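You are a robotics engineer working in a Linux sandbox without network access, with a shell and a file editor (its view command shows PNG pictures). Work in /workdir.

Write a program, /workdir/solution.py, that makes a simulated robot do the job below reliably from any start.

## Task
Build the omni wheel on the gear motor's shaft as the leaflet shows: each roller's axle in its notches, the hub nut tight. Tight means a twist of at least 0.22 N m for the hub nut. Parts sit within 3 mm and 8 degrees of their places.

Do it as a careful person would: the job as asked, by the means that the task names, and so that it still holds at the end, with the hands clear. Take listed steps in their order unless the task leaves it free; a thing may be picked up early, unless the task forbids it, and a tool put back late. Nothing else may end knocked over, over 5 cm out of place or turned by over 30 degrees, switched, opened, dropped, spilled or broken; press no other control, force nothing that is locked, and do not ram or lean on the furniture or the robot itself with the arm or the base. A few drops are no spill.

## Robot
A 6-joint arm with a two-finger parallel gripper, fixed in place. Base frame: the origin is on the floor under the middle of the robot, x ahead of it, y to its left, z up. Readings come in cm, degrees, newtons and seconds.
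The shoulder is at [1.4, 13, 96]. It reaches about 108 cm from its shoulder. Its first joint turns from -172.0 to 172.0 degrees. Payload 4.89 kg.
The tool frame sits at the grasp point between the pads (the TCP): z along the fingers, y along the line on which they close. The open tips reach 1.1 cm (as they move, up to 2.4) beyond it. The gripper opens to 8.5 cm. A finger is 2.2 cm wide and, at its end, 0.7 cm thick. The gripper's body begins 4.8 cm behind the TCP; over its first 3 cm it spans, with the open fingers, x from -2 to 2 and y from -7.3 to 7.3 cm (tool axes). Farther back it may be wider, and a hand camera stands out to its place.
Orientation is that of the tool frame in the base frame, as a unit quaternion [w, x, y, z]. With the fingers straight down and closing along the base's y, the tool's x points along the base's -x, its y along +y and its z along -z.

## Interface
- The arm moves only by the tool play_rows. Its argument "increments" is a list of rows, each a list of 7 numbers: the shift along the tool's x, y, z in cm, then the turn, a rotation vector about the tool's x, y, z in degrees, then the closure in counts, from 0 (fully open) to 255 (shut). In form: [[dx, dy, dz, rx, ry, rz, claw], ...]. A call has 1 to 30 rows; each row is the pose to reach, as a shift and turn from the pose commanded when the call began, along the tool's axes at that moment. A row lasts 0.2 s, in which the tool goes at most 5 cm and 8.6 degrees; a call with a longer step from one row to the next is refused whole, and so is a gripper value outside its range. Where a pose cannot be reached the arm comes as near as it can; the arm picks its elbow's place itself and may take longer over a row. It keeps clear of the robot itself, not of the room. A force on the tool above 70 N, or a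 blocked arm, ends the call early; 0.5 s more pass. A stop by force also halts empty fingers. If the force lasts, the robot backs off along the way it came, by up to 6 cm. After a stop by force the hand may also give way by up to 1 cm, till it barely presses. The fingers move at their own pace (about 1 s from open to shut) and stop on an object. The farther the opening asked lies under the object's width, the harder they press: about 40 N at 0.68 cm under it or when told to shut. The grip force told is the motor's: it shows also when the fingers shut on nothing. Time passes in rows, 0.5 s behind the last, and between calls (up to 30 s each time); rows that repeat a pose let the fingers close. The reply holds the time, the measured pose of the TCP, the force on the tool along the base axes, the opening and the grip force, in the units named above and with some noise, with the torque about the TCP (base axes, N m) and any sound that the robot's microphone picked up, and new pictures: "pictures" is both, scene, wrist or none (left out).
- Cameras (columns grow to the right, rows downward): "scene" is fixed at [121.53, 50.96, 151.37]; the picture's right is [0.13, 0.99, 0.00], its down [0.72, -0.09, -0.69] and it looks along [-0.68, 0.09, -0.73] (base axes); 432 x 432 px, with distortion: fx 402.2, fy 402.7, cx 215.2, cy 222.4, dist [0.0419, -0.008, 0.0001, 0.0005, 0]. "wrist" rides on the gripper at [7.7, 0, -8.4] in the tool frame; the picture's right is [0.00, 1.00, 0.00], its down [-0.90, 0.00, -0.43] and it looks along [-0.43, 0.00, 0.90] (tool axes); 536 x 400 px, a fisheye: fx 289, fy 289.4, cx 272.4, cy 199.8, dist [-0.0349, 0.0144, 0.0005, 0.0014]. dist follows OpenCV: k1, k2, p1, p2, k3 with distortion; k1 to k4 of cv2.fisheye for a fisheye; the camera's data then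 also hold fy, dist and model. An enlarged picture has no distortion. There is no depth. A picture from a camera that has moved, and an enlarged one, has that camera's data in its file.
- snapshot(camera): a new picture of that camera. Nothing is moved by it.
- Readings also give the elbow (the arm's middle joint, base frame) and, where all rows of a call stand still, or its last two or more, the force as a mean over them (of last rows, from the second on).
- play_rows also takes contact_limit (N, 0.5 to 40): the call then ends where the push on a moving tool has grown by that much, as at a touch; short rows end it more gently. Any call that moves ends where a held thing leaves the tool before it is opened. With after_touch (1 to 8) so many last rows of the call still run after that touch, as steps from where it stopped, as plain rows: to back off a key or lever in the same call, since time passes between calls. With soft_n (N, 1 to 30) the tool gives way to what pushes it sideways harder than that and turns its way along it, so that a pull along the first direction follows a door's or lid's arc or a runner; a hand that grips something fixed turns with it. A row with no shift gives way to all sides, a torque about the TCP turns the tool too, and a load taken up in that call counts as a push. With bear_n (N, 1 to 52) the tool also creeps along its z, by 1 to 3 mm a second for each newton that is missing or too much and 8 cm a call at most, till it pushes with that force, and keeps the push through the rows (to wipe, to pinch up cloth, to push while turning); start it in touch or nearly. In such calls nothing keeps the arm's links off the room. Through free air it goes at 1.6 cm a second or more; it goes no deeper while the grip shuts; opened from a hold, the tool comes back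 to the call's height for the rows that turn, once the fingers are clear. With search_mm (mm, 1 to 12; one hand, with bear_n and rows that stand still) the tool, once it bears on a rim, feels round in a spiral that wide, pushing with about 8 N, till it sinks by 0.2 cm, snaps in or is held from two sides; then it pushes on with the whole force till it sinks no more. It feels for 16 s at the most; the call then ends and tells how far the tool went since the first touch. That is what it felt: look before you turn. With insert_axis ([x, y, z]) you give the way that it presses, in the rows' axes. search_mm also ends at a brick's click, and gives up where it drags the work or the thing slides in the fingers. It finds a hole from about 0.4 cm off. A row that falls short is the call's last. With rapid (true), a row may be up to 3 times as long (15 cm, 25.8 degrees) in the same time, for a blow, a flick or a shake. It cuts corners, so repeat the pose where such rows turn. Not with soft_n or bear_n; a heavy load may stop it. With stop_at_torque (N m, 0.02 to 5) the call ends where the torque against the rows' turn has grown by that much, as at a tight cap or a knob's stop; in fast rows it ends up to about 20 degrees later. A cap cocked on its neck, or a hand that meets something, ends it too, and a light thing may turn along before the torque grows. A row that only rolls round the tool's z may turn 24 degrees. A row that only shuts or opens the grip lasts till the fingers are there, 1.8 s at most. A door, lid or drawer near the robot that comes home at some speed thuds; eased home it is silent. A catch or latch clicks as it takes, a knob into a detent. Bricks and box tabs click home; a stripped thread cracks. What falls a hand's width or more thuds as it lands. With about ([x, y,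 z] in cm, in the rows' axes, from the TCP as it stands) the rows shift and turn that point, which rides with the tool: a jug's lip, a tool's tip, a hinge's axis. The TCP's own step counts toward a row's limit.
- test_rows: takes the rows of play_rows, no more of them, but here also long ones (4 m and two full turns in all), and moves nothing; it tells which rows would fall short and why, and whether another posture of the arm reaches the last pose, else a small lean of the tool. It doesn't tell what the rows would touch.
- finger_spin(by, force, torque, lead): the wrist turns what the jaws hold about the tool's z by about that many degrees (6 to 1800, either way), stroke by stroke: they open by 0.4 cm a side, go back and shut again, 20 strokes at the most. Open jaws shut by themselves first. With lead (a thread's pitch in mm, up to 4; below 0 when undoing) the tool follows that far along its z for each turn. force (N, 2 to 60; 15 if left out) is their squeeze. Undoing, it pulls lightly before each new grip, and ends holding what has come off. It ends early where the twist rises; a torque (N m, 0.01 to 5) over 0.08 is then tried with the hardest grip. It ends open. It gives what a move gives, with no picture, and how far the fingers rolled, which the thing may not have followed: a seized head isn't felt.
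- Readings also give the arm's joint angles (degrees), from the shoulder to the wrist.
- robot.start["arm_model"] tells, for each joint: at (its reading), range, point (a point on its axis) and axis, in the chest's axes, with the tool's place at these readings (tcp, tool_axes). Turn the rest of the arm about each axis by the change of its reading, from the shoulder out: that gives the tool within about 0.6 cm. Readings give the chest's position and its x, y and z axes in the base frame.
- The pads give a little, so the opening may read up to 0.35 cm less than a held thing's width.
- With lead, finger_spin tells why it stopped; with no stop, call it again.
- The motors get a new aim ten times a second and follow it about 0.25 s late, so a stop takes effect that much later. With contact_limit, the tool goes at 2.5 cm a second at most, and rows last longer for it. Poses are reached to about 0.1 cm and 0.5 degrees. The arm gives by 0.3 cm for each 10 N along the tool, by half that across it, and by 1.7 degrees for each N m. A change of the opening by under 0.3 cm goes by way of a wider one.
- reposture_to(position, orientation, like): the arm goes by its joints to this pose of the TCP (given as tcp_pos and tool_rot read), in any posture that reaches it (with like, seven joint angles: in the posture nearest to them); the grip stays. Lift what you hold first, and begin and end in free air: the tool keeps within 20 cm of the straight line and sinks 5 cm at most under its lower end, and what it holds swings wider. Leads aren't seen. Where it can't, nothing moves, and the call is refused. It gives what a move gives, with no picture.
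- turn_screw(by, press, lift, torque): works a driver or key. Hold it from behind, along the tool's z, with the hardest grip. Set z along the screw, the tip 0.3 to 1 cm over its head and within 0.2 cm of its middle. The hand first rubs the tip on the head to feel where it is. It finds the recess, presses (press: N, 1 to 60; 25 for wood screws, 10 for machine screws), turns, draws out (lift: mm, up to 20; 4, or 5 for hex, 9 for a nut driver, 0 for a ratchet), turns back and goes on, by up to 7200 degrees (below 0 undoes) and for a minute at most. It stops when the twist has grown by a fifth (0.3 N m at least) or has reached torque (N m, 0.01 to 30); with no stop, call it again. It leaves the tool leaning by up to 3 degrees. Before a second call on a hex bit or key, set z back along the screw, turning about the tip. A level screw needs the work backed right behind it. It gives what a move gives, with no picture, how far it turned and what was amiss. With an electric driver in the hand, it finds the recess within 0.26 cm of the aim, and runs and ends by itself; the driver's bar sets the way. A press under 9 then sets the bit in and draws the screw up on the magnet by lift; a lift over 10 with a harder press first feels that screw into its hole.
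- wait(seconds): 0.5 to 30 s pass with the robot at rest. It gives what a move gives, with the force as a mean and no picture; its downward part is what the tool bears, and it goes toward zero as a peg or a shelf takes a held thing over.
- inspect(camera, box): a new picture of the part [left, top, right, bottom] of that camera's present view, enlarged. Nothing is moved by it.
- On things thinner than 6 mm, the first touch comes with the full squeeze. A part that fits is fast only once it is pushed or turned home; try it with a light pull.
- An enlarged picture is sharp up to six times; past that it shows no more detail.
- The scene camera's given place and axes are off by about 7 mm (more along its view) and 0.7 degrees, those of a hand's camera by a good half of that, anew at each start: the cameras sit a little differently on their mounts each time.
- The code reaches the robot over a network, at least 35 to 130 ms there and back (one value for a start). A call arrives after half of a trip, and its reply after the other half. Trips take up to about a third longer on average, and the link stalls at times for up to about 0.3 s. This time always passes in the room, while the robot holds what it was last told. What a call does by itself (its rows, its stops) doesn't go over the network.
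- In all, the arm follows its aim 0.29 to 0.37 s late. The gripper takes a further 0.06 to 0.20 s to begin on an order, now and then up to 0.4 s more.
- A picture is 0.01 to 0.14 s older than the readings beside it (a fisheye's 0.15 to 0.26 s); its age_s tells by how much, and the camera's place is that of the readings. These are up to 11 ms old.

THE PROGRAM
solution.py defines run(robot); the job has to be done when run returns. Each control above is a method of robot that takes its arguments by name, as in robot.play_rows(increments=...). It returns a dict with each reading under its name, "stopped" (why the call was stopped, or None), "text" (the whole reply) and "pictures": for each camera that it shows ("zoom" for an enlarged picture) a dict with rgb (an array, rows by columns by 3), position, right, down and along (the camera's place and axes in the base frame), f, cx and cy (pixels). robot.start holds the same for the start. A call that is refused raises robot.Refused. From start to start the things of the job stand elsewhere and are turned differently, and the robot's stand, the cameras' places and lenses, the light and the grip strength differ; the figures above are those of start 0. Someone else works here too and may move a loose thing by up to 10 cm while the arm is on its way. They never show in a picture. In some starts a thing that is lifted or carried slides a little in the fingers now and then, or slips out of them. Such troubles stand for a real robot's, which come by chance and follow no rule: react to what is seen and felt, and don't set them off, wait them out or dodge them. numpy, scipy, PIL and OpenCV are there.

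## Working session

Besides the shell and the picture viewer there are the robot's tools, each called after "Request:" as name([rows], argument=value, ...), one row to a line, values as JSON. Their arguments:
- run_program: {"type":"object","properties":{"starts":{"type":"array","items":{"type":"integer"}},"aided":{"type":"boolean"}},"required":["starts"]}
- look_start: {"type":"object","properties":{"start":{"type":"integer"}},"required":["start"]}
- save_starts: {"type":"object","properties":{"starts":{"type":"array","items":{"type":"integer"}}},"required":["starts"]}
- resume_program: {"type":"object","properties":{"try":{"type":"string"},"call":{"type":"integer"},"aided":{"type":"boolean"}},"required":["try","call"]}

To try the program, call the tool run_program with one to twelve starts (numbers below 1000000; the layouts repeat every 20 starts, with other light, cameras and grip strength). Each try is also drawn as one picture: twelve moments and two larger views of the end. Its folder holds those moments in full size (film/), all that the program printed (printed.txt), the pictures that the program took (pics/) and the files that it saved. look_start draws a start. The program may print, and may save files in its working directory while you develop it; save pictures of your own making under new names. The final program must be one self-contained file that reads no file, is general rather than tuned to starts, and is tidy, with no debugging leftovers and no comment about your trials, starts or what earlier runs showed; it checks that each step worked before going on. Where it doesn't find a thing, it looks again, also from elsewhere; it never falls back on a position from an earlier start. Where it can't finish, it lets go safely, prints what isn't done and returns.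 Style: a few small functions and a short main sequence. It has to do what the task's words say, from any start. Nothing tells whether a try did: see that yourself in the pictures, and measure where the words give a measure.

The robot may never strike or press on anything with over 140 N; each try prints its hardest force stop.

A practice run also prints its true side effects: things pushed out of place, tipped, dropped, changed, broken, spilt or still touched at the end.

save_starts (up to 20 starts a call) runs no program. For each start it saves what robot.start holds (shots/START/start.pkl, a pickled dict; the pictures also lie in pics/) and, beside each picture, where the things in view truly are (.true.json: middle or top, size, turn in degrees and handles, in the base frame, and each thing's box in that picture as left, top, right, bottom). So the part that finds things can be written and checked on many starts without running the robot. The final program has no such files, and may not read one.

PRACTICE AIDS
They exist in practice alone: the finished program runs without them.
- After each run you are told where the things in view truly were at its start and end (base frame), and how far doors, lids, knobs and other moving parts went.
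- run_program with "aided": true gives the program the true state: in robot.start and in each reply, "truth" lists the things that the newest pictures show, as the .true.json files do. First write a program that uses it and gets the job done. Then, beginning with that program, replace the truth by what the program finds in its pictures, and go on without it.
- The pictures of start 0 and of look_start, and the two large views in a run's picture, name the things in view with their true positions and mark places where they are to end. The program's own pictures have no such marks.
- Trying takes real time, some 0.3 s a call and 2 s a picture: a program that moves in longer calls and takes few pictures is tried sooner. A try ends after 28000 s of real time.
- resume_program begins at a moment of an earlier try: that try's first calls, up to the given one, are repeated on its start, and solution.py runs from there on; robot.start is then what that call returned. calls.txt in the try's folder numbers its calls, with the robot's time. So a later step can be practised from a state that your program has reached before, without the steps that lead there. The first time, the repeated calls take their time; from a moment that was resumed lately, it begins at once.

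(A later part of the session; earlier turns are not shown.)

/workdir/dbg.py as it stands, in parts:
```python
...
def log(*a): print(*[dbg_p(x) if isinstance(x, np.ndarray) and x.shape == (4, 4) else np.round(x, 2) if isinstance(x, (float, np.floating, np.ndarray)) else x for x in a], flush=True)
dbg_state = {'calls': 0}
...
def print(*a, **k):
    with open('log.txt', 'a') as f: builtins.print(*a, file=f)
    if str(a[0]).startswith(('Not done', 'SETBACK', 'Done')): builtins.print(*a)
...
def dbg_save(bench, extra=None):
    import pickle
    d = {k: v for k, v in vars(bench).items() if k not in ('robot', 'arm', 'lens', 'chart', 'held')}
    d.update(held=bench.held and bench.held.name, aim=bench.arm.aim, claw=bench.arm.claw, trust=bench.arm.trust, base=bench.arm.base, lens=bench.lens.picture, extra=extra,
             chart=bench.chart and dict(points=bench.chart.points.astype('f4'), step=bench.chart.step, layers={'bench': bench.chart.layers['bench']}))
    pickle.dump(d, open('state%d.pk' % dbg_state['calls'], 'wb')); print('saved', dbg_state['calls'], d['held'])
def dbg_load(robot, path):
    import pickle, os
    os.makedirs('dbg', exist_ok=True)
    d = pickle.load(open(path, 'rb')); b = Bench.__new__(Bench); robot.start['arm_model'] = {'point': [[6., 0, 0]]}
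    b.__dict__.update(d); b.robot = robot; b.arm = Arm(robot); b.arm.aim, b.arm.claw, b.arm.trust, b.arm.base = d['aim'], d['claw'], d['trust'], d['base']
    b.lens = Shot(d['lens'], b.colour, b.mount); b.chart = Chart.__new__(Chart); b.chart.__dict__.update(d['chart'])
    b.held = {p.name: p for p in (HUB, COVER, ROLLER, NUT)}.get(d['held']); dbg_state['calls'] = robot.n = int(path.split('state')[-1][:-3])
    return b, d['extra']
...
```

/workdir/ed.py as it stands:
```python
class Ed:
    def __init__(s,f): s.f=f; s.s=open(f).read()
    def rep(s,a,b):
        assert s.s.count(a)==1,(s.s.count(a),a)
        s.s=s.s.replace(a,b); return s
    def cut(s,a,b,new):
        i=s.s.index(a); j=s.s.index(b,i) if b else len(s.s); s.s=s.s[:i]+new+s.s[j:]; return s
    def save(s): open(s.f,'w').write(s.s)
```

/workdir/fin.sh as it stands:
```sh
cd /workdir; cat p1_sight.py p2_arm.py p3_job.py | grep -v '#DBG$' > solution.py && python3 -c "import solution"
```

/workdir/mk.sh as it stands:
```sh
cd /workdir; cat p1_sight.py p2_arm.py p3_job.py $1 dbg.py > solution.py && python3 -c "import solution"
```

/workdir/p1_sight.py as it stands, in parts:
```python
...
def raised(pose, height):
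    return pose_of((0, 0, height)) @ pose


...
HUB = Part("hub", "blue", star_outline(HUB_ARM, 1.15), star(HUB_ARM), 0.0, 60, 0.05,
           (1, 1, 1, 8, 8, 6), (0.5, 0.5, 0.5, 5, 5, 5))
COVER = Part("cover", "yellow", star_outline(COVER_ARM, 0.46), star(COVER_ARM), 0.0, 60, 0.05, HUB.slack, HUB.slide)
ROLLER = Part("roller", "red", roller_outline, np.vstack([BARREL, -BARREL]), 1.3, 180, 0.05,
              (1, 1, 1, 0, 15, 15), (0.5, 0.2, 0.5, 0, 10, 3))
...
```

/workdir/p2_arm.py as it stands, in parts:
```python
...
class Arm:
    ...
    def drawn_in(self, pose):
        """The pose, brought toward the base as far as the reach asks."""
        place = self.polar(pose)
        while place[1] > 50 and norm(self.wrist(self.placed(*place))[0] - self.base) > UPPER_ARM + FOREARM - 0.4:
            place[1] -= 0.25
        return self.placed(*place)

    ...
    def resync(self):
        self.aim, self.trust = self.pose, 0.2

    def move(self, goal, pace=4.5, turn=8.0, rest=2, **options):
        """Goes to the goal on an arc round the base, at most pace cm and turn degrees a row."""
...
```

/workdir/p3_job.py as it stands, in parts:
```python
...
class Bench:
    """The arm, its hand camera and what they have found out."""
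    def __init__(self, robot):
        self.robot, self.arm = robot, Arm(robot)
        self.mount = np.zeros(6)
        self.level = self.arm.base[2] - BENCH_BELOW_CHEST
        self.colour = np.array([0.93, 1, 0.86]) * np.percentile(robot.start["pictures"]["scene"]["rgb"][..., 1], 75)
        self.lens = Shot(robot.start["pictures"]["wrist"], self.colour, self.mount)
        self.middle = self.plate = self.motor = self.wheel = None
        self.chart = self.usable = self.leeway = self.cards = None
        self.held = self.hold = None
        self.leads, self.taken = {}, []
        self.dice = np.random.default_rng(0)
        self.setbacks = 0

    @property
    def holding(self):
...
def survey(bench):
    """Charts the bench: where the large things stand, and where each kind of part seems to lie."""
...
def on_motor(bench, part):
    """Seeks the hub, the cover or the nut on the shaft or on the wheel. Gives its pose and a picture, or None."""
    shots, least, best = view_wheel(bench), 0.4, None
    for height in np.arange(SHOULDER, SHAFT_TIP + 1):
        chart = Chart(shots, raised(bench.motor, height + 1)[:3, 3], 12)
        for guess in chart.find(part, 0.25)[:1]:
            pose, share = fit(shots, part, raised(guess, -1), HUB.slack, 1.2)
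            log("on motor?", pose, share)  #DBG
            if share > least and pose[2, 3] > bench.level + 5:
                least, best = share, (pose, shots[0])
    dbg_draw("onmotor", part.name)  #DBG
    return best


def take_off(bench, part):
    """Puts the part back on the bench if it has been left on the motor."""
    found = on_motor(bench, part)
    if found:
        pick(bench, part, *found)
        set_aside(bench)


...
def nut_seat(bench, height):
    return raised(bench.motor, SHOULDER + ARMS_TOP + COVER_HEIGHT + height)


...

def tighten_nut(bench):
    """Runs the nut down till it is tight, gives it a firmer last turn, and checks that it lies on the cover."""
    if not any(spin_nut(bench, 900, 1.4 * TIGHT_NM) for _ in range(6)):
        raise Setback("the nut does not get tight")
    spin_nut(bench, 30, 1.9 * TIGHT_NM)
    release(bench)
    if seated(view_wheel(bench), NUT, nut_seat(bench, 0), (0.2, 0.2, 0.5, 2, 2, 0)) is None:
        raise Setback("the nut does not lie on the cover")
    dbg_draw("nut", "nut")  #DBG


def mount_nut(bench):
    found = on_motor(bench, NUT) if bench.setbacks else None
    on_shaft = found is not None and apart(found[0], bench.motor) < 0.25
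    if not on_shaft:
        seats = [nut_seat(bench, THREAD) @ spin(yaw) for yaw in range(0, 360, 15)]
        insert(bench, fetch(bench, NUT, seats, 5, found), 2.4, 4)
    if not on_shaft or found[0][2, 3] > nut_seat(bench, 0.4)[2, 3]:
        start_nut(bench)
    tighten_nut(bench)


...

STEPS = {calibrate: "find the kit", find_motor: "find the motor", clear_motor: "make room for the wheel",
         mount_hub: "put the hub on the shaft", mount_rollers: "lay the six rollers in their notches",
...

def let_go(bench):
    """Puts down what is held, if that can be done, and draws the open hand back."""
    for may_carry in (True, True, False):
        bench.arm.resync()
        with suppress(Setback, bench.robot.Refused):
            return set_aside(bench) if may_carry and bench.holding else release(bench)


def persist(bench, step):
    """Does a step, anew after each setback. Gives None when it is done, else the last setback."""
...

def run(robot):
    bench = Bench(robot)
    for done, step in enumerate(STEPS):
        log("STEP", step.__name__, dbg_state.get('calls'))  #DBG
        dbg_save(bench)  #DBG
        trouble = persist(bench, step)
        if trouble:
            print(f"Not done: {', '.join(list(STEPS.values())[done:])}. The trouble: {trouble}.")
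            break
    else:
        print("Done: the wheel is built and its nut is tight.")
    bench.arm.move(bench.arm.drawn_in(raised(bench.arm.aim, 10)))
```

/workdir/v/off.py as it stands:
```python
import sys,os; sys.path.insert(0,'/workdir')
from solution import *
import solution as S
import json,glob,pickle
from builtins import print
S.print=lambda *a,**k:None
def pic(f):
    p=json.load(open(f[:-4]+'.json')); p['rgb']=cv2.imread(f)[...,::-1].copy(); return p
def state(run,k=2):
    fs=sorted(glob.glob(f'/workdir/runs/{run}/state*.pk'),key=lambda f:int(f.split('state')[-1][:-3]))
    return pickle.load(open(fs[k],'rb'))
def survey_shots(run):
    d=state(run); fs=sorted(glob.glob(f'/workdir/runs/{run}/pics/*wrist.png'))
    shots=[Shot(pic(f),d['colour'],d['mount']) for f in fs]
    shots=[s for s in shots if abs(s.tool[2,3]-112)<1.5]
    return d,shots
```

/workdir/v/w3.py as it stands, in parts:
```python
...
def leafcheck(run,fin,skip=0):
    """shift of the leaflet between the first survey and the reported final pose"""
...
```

View /workdir/v/m.png

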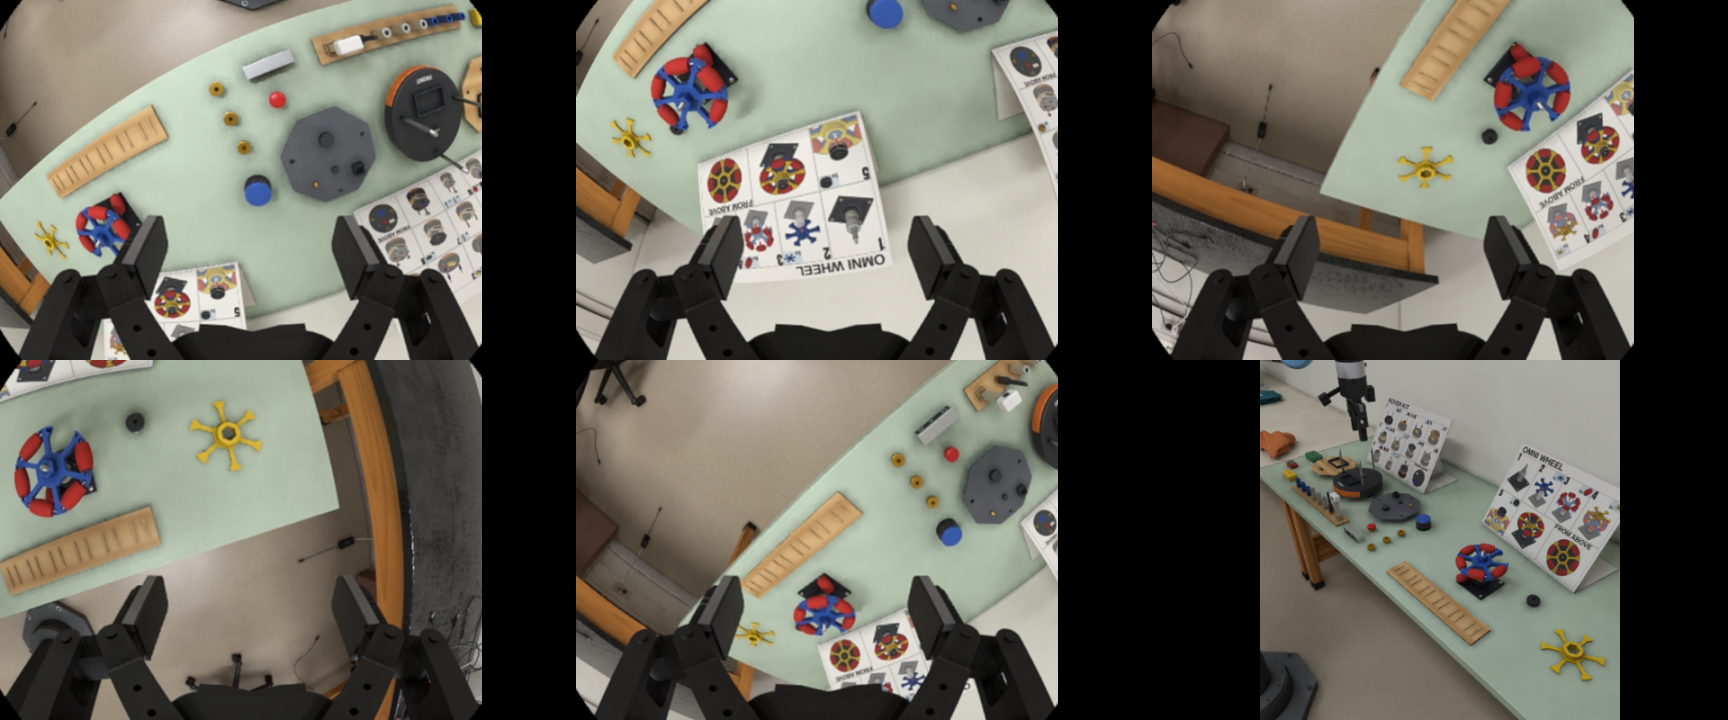

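```bash
cd /workdir && cat > v/w4.py <<'EOF'
from w3 import *
for s,f in {20:(54.5,98.0,10),21:(54.9,94.0,0),23:(50.5,98.1,5),25:(66.8,90.2,5),66:(100.9,37.2,-43),27:(49.8,101.1,-15),28:(60.6,90.9,5),33:(81.9,-71.5,-121)}.items():
    print(s,leafcheck(f'023_start{s}',np.array(f,float)))
EOF
(cd v && python3 w4.py); for s in 20 27 22; do echo "== $s"; grep -B5 -A3 "fingers missed" runs/023_start$s/log.txt | grep -vE "^saved|STEP" | cut -c1-150; done
```

```text
20 score 0.90 along 0.8 across 0.2 turn 0
21 score 0.96 along 0.5 across 0.2 turn 0
23 score 0.93 along 0.5 across 0.5 turn 0
25 score 0.92 along 0.5 across 0.2 turn 0
66 score 0.96 along 0.2 across 0.2 turn 0
27 score 0.98 along 0.2 across 0.2 turn 0
28 score 0.93 along 0.5 across 0.2 turn 0
33 score 0.96 along 0.0 across 0.2 turn 0
== 20
locate hub [37.05 71.06 73.98 | 22.5 -0.2 -0.1] 0.97
grasp 0.01 [0.00 0.00 3.85 | 60.0 0.0 0.0] 4.0 6.32
close [37.03 71.05 73.98 | 22.5 -0.2 -0.1] 0.96
   t=162 [37.06, 71.06, 78.0] ['contact_limit'] stopped:  F [-0.4, -0.2, 0.2] miss [-0.01 -0.04 -0.17 | 0.0 -0.1 -0.0]
gripped 0.0 [-0.01 -0.04 -0.17 | 0.0 -0.1 -0.0]
SETBACK mount_hub the fingers missed the hub 99
locate hub [29.47 66.15 73.96 | 23.1 0.0 0.0] 1.0
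locate hub [29.44 66.17 73.97 | 23.0 -0.2 -0.1] 0.97
grasp 0.08 [0.00 0.00 3.85 | 60.0 0.0 0.0] 4.0 4.02
== 27
close [67.47 60.00 73.96 | 0.0 0.0 0.0] 0.99
grasp 0.0 [0.00 0.00 2.67 | 45.0 0.0 0.0] 5.15 11.2
close [67.46 60.01 73.96 | 0.0 0.0 0.0] 0.99
   t=520 [67.43, 59.91, 76.66] ['contact_limit'] stopped:  F [-0.1, 0.7, 0.1] miss [0.09 -0.05 -0.03 | -0.2 0.1 -0.0]
gripped 0.05 [0.08 -0.05 -0.03 | -0.2 0.1 -0.0]
SETBACK mount_nut the fingers missed the nut 315
locate nut [60.17 65.58 73.96 | 0.0 0.0 0.0] 0.91
locate nut [60.06 65.42 74.40 | 0.0 0.0 0.0] 1.0
grasp 0.03 [0.00 0.00 2.67 | 75.0 0.0 0.0] 5.15 2.63
== 22
locate roller [21.95 55.61 75.15 | 30.6 2.7 -0.0] 1.0
grasp 0.06 [0.00 0.00 1.40 | 0.0 0.0 0.0] 3.8 1.34
close [21.94 55.57 75.27 | 30.2 1.1 0.0] 1.0
   t=245 [21.97, 55.64, 76.71] ['contact_limit'] stopped:  F [-0.1, -0.2, -0.1] miss [-0.04 0.05 -0.04 | 0.0 0.0 -0.1]
gripped 0.0 [-0.03 0.04 -0.04 | 0.0 0.0 -0.1]
SETBACK mount_rollers the fingers missed the roller 149
seated? hub [0.00 -0.00 -0.01 | -0.0 -0.0 0.0] 0.96
stray? [49.59 64.85 81.53 | 29.6 9.8 -0.0] 0.0
locate roller [23.83 62.23 75.15 | 126.5 1.3 0.0] 1.0
```

```bash
cd /workdir && python3 - <<'EOF'
from ed import Ed
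e=Ed('p3_job.py')
e.rep('''        self.setbacks = 0

    @property''','''        self.setbacks, self.nut_on = 0, False

    @property''')
e.rep('"""Seeks the hub, the cover or the nut on the shaft or on the wheel. Gives its pose and a picture, or None."""','"""Seeks a part on the shaft or on the wheel. Gives its pose and a picture, or None."""')
e.rep('''    if not on_shaft or found[0][2, 3] > nut_seat(bench, 0.4)[2, 3]:''','''    bench.nut_on = True
    if not on_shaft or found[0][2, 3] > nut_seat(bench, 0.4)[2, 3]:''')
e.rep('''    tighten_nut(bench)


# ---''','''    tighten_nut(bench)


def strip_wheel(bench):
    """Takes the wheel apart again, to get at a part that has fallen under it."""
    survey(bench)
    for part in [COVER] + [ROLLER] * 6 + [HUB]:
        take_off(bench, part)
    bench.wheel = None
    survey(bench)


# ---''')
e.cut('STEPS = {calibrate','def let_go','''FIND = {calibrate: "find the kit", find_motor: "find the motor"}
STRIP = {strip_wheel: "free what lies under the wheel"}
BUILD = {clear_motor: "make room for the wheel", mount_hub: "put the hub on the shaft",
         mount_rollers: "lay the six rollers in their notches", mount_cover: "put the cover on",
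         mount_nut: "screw the nut tight"}


''')
e.cut('def run(robot):',None,'''def work(bench, steps):
    """Does the steps in their order. Gives None when all are done, else a report of what is not."""
    for done, step in enumerate(steps):
        log("STEP", step.__name__, dbg_state.get('calls'))  #DBG
        dbg_save(bench)  #DBG
        trouble = persist(bench, step)
        if trouble:
            return f"Not done: {', '.join(list(steps.values())[done:])}. The trouble: {trouble}."
    return None


def run(robot):
    bench = Bench(robot)
    report = work(bench, FIND | BUILD)
    if report and bench.wheel is not None and not bench.nut_on:
        report = work(bench, STRIP | BUILD)
    bench.arm.move(bench.arm.drawn_in(raised(bench.arm.aim, 10)))
    print(report or "Done: the wheel is built and its nut is tight.")
''')
e.save()
EOF
cat > x8.py <<'EOF'

def run(robot):
    bench, _ = dbg_load(robot, open('/workdir/v/which').read().strip()); arm = bench.arm
    bench.nut_on = False; bench.held = None
    arm.resync(); arm.claw = 0
    report = work(bench, STRIP | BUILD)
    bench.arm.move(bench.arm.drawn_in(raised(bench.arm.aim, 10)))
    print(report or "Done: the wheel is built and its nut is tight.")
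EOF
ls runs/023_start37/state* | tr '\n' ' '; tail -1 runs/023_start37/calls.txt; ls runs/023_start37/state* | sed 's/.*state//;s/.pk//' | sort -n | tail -1 | xargs -I{} echo /workdir/runs/023_start37/state{}.pk > v/which; cat v/which; sh mk.sh x8.py
```

```text
runs/023_start37/state0.pk runs/023_start37/state117.pk runs/023_start37/state131.pk runs/023_start37/state151.pk runs/023_start37/state203.pk runs/023_start37/state21.pk runs/023_start37/state257.pk runs/023_start37/state286.pk runs/023_start37/state340.pk runs/023_start37/state38.pk runs/023_start37/state83.pk 539 886.6 s play_rows
/workdir/runs/023_start37/state340.pk
```

Request:
resume_program(try="023_start37", call=539)

```text
start 37: the program ran to its end; ended at 2160 s after 683 calls; force stops 0; side effects: none; picture: runs/025_start37/film.png
truly, at the start (base frame, cm): notched hub middle [80.6, 14.6, 75.5], turned -56.0 degrees; hub cover middle [109.3, -23.9, 74.9], turned -45.0 degrees; roller middle [66.7, 9.4, 75.3], turned 36.0 degrees; roller middle [56.2, 6.7, 75.3], turned 44.0 degrees; roller middle [69.2, -10.1, 75.3], turned 37.0 degrees; roller middle [80.9, -7.5, 75.9], turned -49.0 degrees; roller middle [92.6, 1.1, 75.9], turned -113.0 degrees; roller middle [90.8, -25.0, 75.3], turned 44.0 degrees; hub nut middle [102.4, -7.8, 74.8], turned 42.0 degrees; camera mast middle [38.2, 28.6, 79.9], turned -45.0 degrees; top deck middle [57.0, 37.5, 76.7], turned -45.0 degrees; antenna middle [34.5, 32.4, 79.2], turned -135.0 degrees; rover base middle [39.8, 52.5, 82.0], turned -45.0 degrees; long spacer middle [28.1, 38.8, 77.3], turned -45.0 degrees; stop cap middle [51.1, 23.6, 75.2], turned -45.0 degrees; long spacer middle [25.0, 41.9, 77.3], turned -45.0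 degrees
truly, at the end (base frame, cm): notched hub middle [88.2, -0.8, 83.1], turned -45.0 degrees; hub cover middle [88.2, -0.9, 83.7], turned -45.0 degrees; roller middle [92.6, -5.0, 82.4], turned -45.0 degrees; roller middle [86.7, -6.6, 82.4], turned 75.0 degrees; roller middle [89.7, 5.0, 82.4], turned -104.0 degrees; roller middle [94.0, 0.7, 82.4], turned -165.0 degrees; roller middle [82.5, -2.4, 82.4], turned -164.0 degrees; roller middle [84.0, 3.3, 82.4], turned 135.0 degrees; hub nut middle [88.2, -0.8, 85.5], turned -108.0 degrees; roller board middle [75.3, -8.1, 74.5], turned -45.0 degrees; leaflet middle [109.4, 19.1, 87.3], turned -54.0 degrees; laser scanner middle [68.8, 27.1, 75.9], turned -45.0 degrees; thumb nut middle [61.7, 21.4, 74.8], turned -135.0 degrees
SETBACK strip_wheel the fingers met something above the roller 363
SETBACK mount_nut row 3: the held thing left the tool; the command 931
Done: the wheel is built and its nut is tight.
```

```bash
cd /workdir && grep -vE "^saved|^seated\? roller|^close|^hold" runs/025_start37/log.txt | sed -n 1,16p | cut -c1-170; echo ...; grep -E "^grasp|^aside|SETBACK|STEP|^gripped" runs/025_start37/log.txt | sed -n 4,34p | cut -c1-120; grep -B4 -A8 "SETBACK mount_nut" runs/025_start37/log.txt | cut -c1-150; grep -E "^spun" runs/025_start37/log.txt | cut -c1-120
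```

```text
STEP strip_wheel 340
survey {'plate': 1, 'hub': 0, 'cover': 1, 'roller': 2, 'nut': 1}
on motor? [92.43 -5.13 82.45 | 44.4 0.9 7.4] 0.86
on motor? [92.44 -5.13 82.44 | 44.4 0.8 2.0] 0.85
on motor? [84.05 3.38 82.51 | 45.1 3.3 6.8] 0.68
on motor? [84.05 3.38 82.52 | 45.0 3.1 1.3] 0.69
on motor? [92.44 -5.13 82.44 | 44.6 0.4 -0.0] 0.86
on motor? [86.58 -6.52 82.44 | 164.6 -0.7 5.4] 0.94
grasp 4.64 [-0.50 0.00 1.40 | 180.0 0.0 0.0] 3.3 -0.0
   t=928 [87.28, -6.72, 85.03] ['contact_limit'] stopped: row 7: the force on the tool changed by as F [0.2, -0.4, 1.6] miss [-0.12 0.01 -1.27 | -0.3 -0.2 -0.3]
SETBACK strip_wheel the fingers met something above the roller 363
survey {'plate': 1, 'hub': 0, 'cover': 1, 'roller': 3, 'nut': 1}
on motor? [92.63 -4.95 82.41 | 46.8 0.9 5.9] 0.85
on motor? [92.63 -4.95 82.41 | 46.8 0.9 5.9] 0.86
on motor? [83.87 3.20 82.49 | 47.5 3.1 2.4] 0.68
on motor? [92.64 -4.96 82.39 | 47.7 -0.7 17.4] 0.73
...
grasp 3.79 [-0.50 0.38 1.79 | 180.0 0.0 12.0] 3.8 0.16
gripped 2.76 [0.03 0.00 -0.11 | 0.1 0.0 -0.1]
aside [75.22 4.66 75.29 | 176.4 0.0 0.0] [0.05 -0.04 0.08 | 0.1 -0.2 -0.0]
grasp 2.17 [-0.55 -0.43 2.02 | -4.3 -19.5 12.7] 3.8 0.46
gripped 2.63 [0.04 -0.03 0.11 | -0.3 0.1 -0.0]
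aside [87.97 13.41 75.29 | 61.2 0.0 0.0] [-0.03 0.13 1.56 | 0.1 0.9 -0.2]
grasp 2.1 [0.28 0.41 1.94 | -2.1 9.8 -12.2] 3.8 0.39
gripped 2.72 [-0.09 -0.04 0.03 | 0.1 0.1 -0.0]
aside [79.72 10.41 75.29 | 47.6 0.0 0.0] [-0.04 -0.10 -0.05 | 0.2 -0.1 0.0]
grasp 2.97 [-0.50 -0.38 1.79 | 180.0 0.0 -12.0] 3.3 0.31
grasp 1.95 [-0.50 -0.38 1.79 | 180.0 0.0 -12.0] 3.8 0.4
gripped 2.65 [0.02 -0.07 -0.44 | -0.1 0.1 0.1]
aside [81.97 17.41 75.29 | 171.4 0.0 0.0] [-0.02 -0.04 0.03 | 0.0 -0.1 -0.0]
grasp 2.52 [0.00 0.38 1.79 | 180.0 0.0 12.0] 3.3 0.31
gripped 2.64 [-0.13 0.02 0.09 | -0.0 -0.1 0.1]
aside [72.47 11.41 75.29 | 113.9 0.0 0.0] [-0.05 0.05 -0.03 | 0.2 -0.1 0.0]
grasp 12.92 [0.00 0.00 3.85 | 0.0 0.0 0.0] 4.0 -1.01
gripped 2.61 [-0.01 -0.06 -0.06 | -0.1 0.3 -0.0]
aside [76.72 38.91 73.99 | 71.3 0.0 0.0] [-0.01 -0.00 -0.01 | -0.1 -0.1 -0.2]
STEP clear_motor 588
grasp 1.17 [-0.28 0.00 1.96 | 0.0 -10.0 0.0] 3.8 0.58
gripped 2.63 [-0.05 -0.02 0.03 | 0.1 0.1 0.1]
aside [74.22 18.66 75.29 | 45.3 0.0 0.0] [0.07 -0.08 -0.03 | 0.0 -0.4 -0.2]
grasp 0.0 [0.00 0.00 1.40 | 180.0 0.0 0.0] 3.8 1.23
gripped 2.65 [0.02 0.04 -0.05 | 0.1 0.2 -0.3]
aside [64.97 12.16 75.29 | -175.3 0.0 0.0] [-0.02 -0.08 0.03 | -0.0 0.1 0.1]
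STEP mount_hub 637
grasp 0.01 [0.00 0.00 3.85 | 0.0 0.0 0.0] 4.0 2.93
gripped 2.62 [-0.11 -0.04 0.10 | 0.1 0.1 0.1]
STEP mount_rollers 668
grasp 0.0 [0.00 0.00 1.40 | 0.0 0.0 0.0] 3.8 2.15
close [92.96 -13.87 73.99 | 0.0 0.0 0.0] 0.82
   t=1833 [92.79, -13.86, 76.67] ['contact_limit'] stopped:  F [0.4, 0.3, -0.2] miss [0.15 -0.08 -0.01 | 0.0 0.2 0.1]
gripped 3.31 [0.14 -0.07 -0.02 | 0.0 0.2 0.1]
   t=1840 [92.21, -11.9, 90.14] [] stopped: row 3: the held thing left the tool; the c F [0.0, 0.1, 0.8] miss [-4.17 -11.05 0.34 | 27.2 0.1 -0.2]
SETBACK mount_nut row 3: the held thing left the tool; the command 931
on motor? [89.38 -11.20 81.76 | -2.5 16.1 -20.2] 0.02
on motor? [89.77 -11.37 80.84 | -2.2 15.9 -16.6] 0.02
on motor? [89.18 -11.12 82.23 | -2.9 15.9 -21.6] 0.01
on motor? [88.95 -10.52 83.40 | -0.2 -6.5 0.9] 0.0
survey {'plate': 1, 'hub': 0, 'cover': 0, 'roller': 2, 'nut': 1}
locate nut [92.42 -12.85 74.90 | 0.0 0.0 0.0] 0.77
grasp 0.53 [0.00 0.00 2.67 | 75.0 0.0 0.0] 5.15 1.11
close [92.75 -12.94 73.99 | 0.0 0.0 0.0] 0.73
spun [0.04 -0.01 -0.12 | 175.3 -0.6 0.6] None
spun [0.01 0.01 -0.13 | 175.9 -0.4 0.7] None
spun [0.03 -0.02 -0.05 | -80.7 0.1 0.2] the twist at the wrist rose to the torque asked for
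spun [0.04 -0.05 0.08 | -83.6 0.1 0.2] the twist at the wrist rose to the torque asked for
```

```bash
cd /workdir && python3 - <<'EOF'
from ed import Ed
e=Ed('p3_job.py')
e.rep('''            let_go(bench)
            bench.setbacks += 1
''','''            print(f"Setback: {str(setback).split(';')[0]}.")
            let_go(bench)
            bench.setbacks += 1
''')
e.save()
EOF
sh fin.sh; cp solution.py sol_final_v1.py; wc -l solution.py; awk 'length>120{print NR": "length}' solution.py; grep -nE "dbg|DBG|log\(|truth|open\(|pickle" solution.py; sed -n '/^def spin_nut/,$p' solution.py
```

```text
1195 solution.py
def spin_nut(bench, degrees, torque):
    """Turns the nut on; tells whether the twist has reached the torque."""
    arm = bench.arm
    reach_round_nut(bench, np.clip(arm.polar(arm.aim)[3], -150, 130))
    arm.reading = bench.robot.finger_spin(by=degrees, torque=torque, lead=PITCH_MM)
    arm.resync()
    return "torque asked" in (arm.reading["stopped"] or "")


def tighten_nut(bench):
    """Runs the nut down till it is tight, gives it a firmer last turn, and checks that it lies on the cover."""
    if not any(spin_nut(bench, 900, 1.4 * TIGHT_NM) for _ in range(6)):
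        raise Setback("the nut does not get tight")
    spin_nut(bench, 30, 1.9 * TIGHT_NM)
    release(bench)
    if seated(view_wheel(bench), NUT, nut_seat(bench, 0), (0.2, 0.2, 0.5, 2, 2, 0)) is None:
        raise Setback("the nut does not lie on the cover")


def mount_nut(bench):
    found = on_motor(bench, NUT) if bench.setbacks else None
    on_shaft = found is not None and apart(found[0], bench.motor) < 0.25
    if not on_shaft:
        seats = [nut_seat(bench, THREAD) @ spin(yaw) for yaw in range(0, 360, 15)]
        insert(bench, fetch(bench, NUT, seats, 5, found), 2.4, 4)
    bench.nut_on = True
    if not on_shaft or found[0][2, 3] > nut_seat(bench, 0.4)[2, 3]:
        start_nut(bench)
    tighten_nut(bench)


def strip_wheel(bench):
    """Takes the wheel apart again, to get at a part that has fallen under it."""
    survey(bench)
    for part in [COVER] + [ROLLER] * 6 + [HUB]:
        take_off(bench, part)
    bench.wheel = None
    survey(bench)


# ---------------------------------------------------------------- the job

FIND = {calibrate: "find the kit", find_motor: "find the motor"}
STRIP = {strip_wheel: "free what lies under the wheel"}
BUILD = {clear_motor: "make room for the wheel", mount_hub: "put the hub on the shaft",
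         mount_rollers: "lay the six rollers in their notches", mount_cover: "put the cover on",
         mount_nut: "screw the nut tight"}


def let_go(bench):
    """Puts down what is held, if that can be done, and draws the open hand back."""
    for may_carry in (True, True, False):
        bench.arm.resync()
        with suppress(Setback, bench.robot.Refused):
            return set_aside(bench) if may_carry and bench.holding else release(bench)


def persist(bench, step):
    """Does a step, anew after each setback. Gives None when it is done, else the last setback."""
    bench.setbacks = 0
    while True:
        try:
            return step(bench)
        except (Setback, bench.robot.Refused) as setback:
            print(f"Setback: {str(setback).split(';')[0]}.")
            let_go(bench)
            bench.setbacks += 1
            if bench.setbacks == TRIES:
                return setback


def work(bench, steps):
    """Does the steps in their order. Gives None when all are done, else a report of what is not."""
    for done, step in enumerate(steps):
        trouble = persist(bench, step)
        if trouble:
            return f"Not done: {', '.join(list(steps.values())[done:])}. The trouble: {trouble}."
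    return None


def run(robot):
    bench = Bench(robot)
    report = work(bench, FIND | BUILD)
    if report and bench.wheel is not None and not bench.nut_on:
        report = work(bench, STRIP | BUILD)
    bench.arm.move(bench.arm.drawn_in(raised(bench.arm.aim, 10)))
    print(report or "Done: the wheel is built and its nut is tight.")
```

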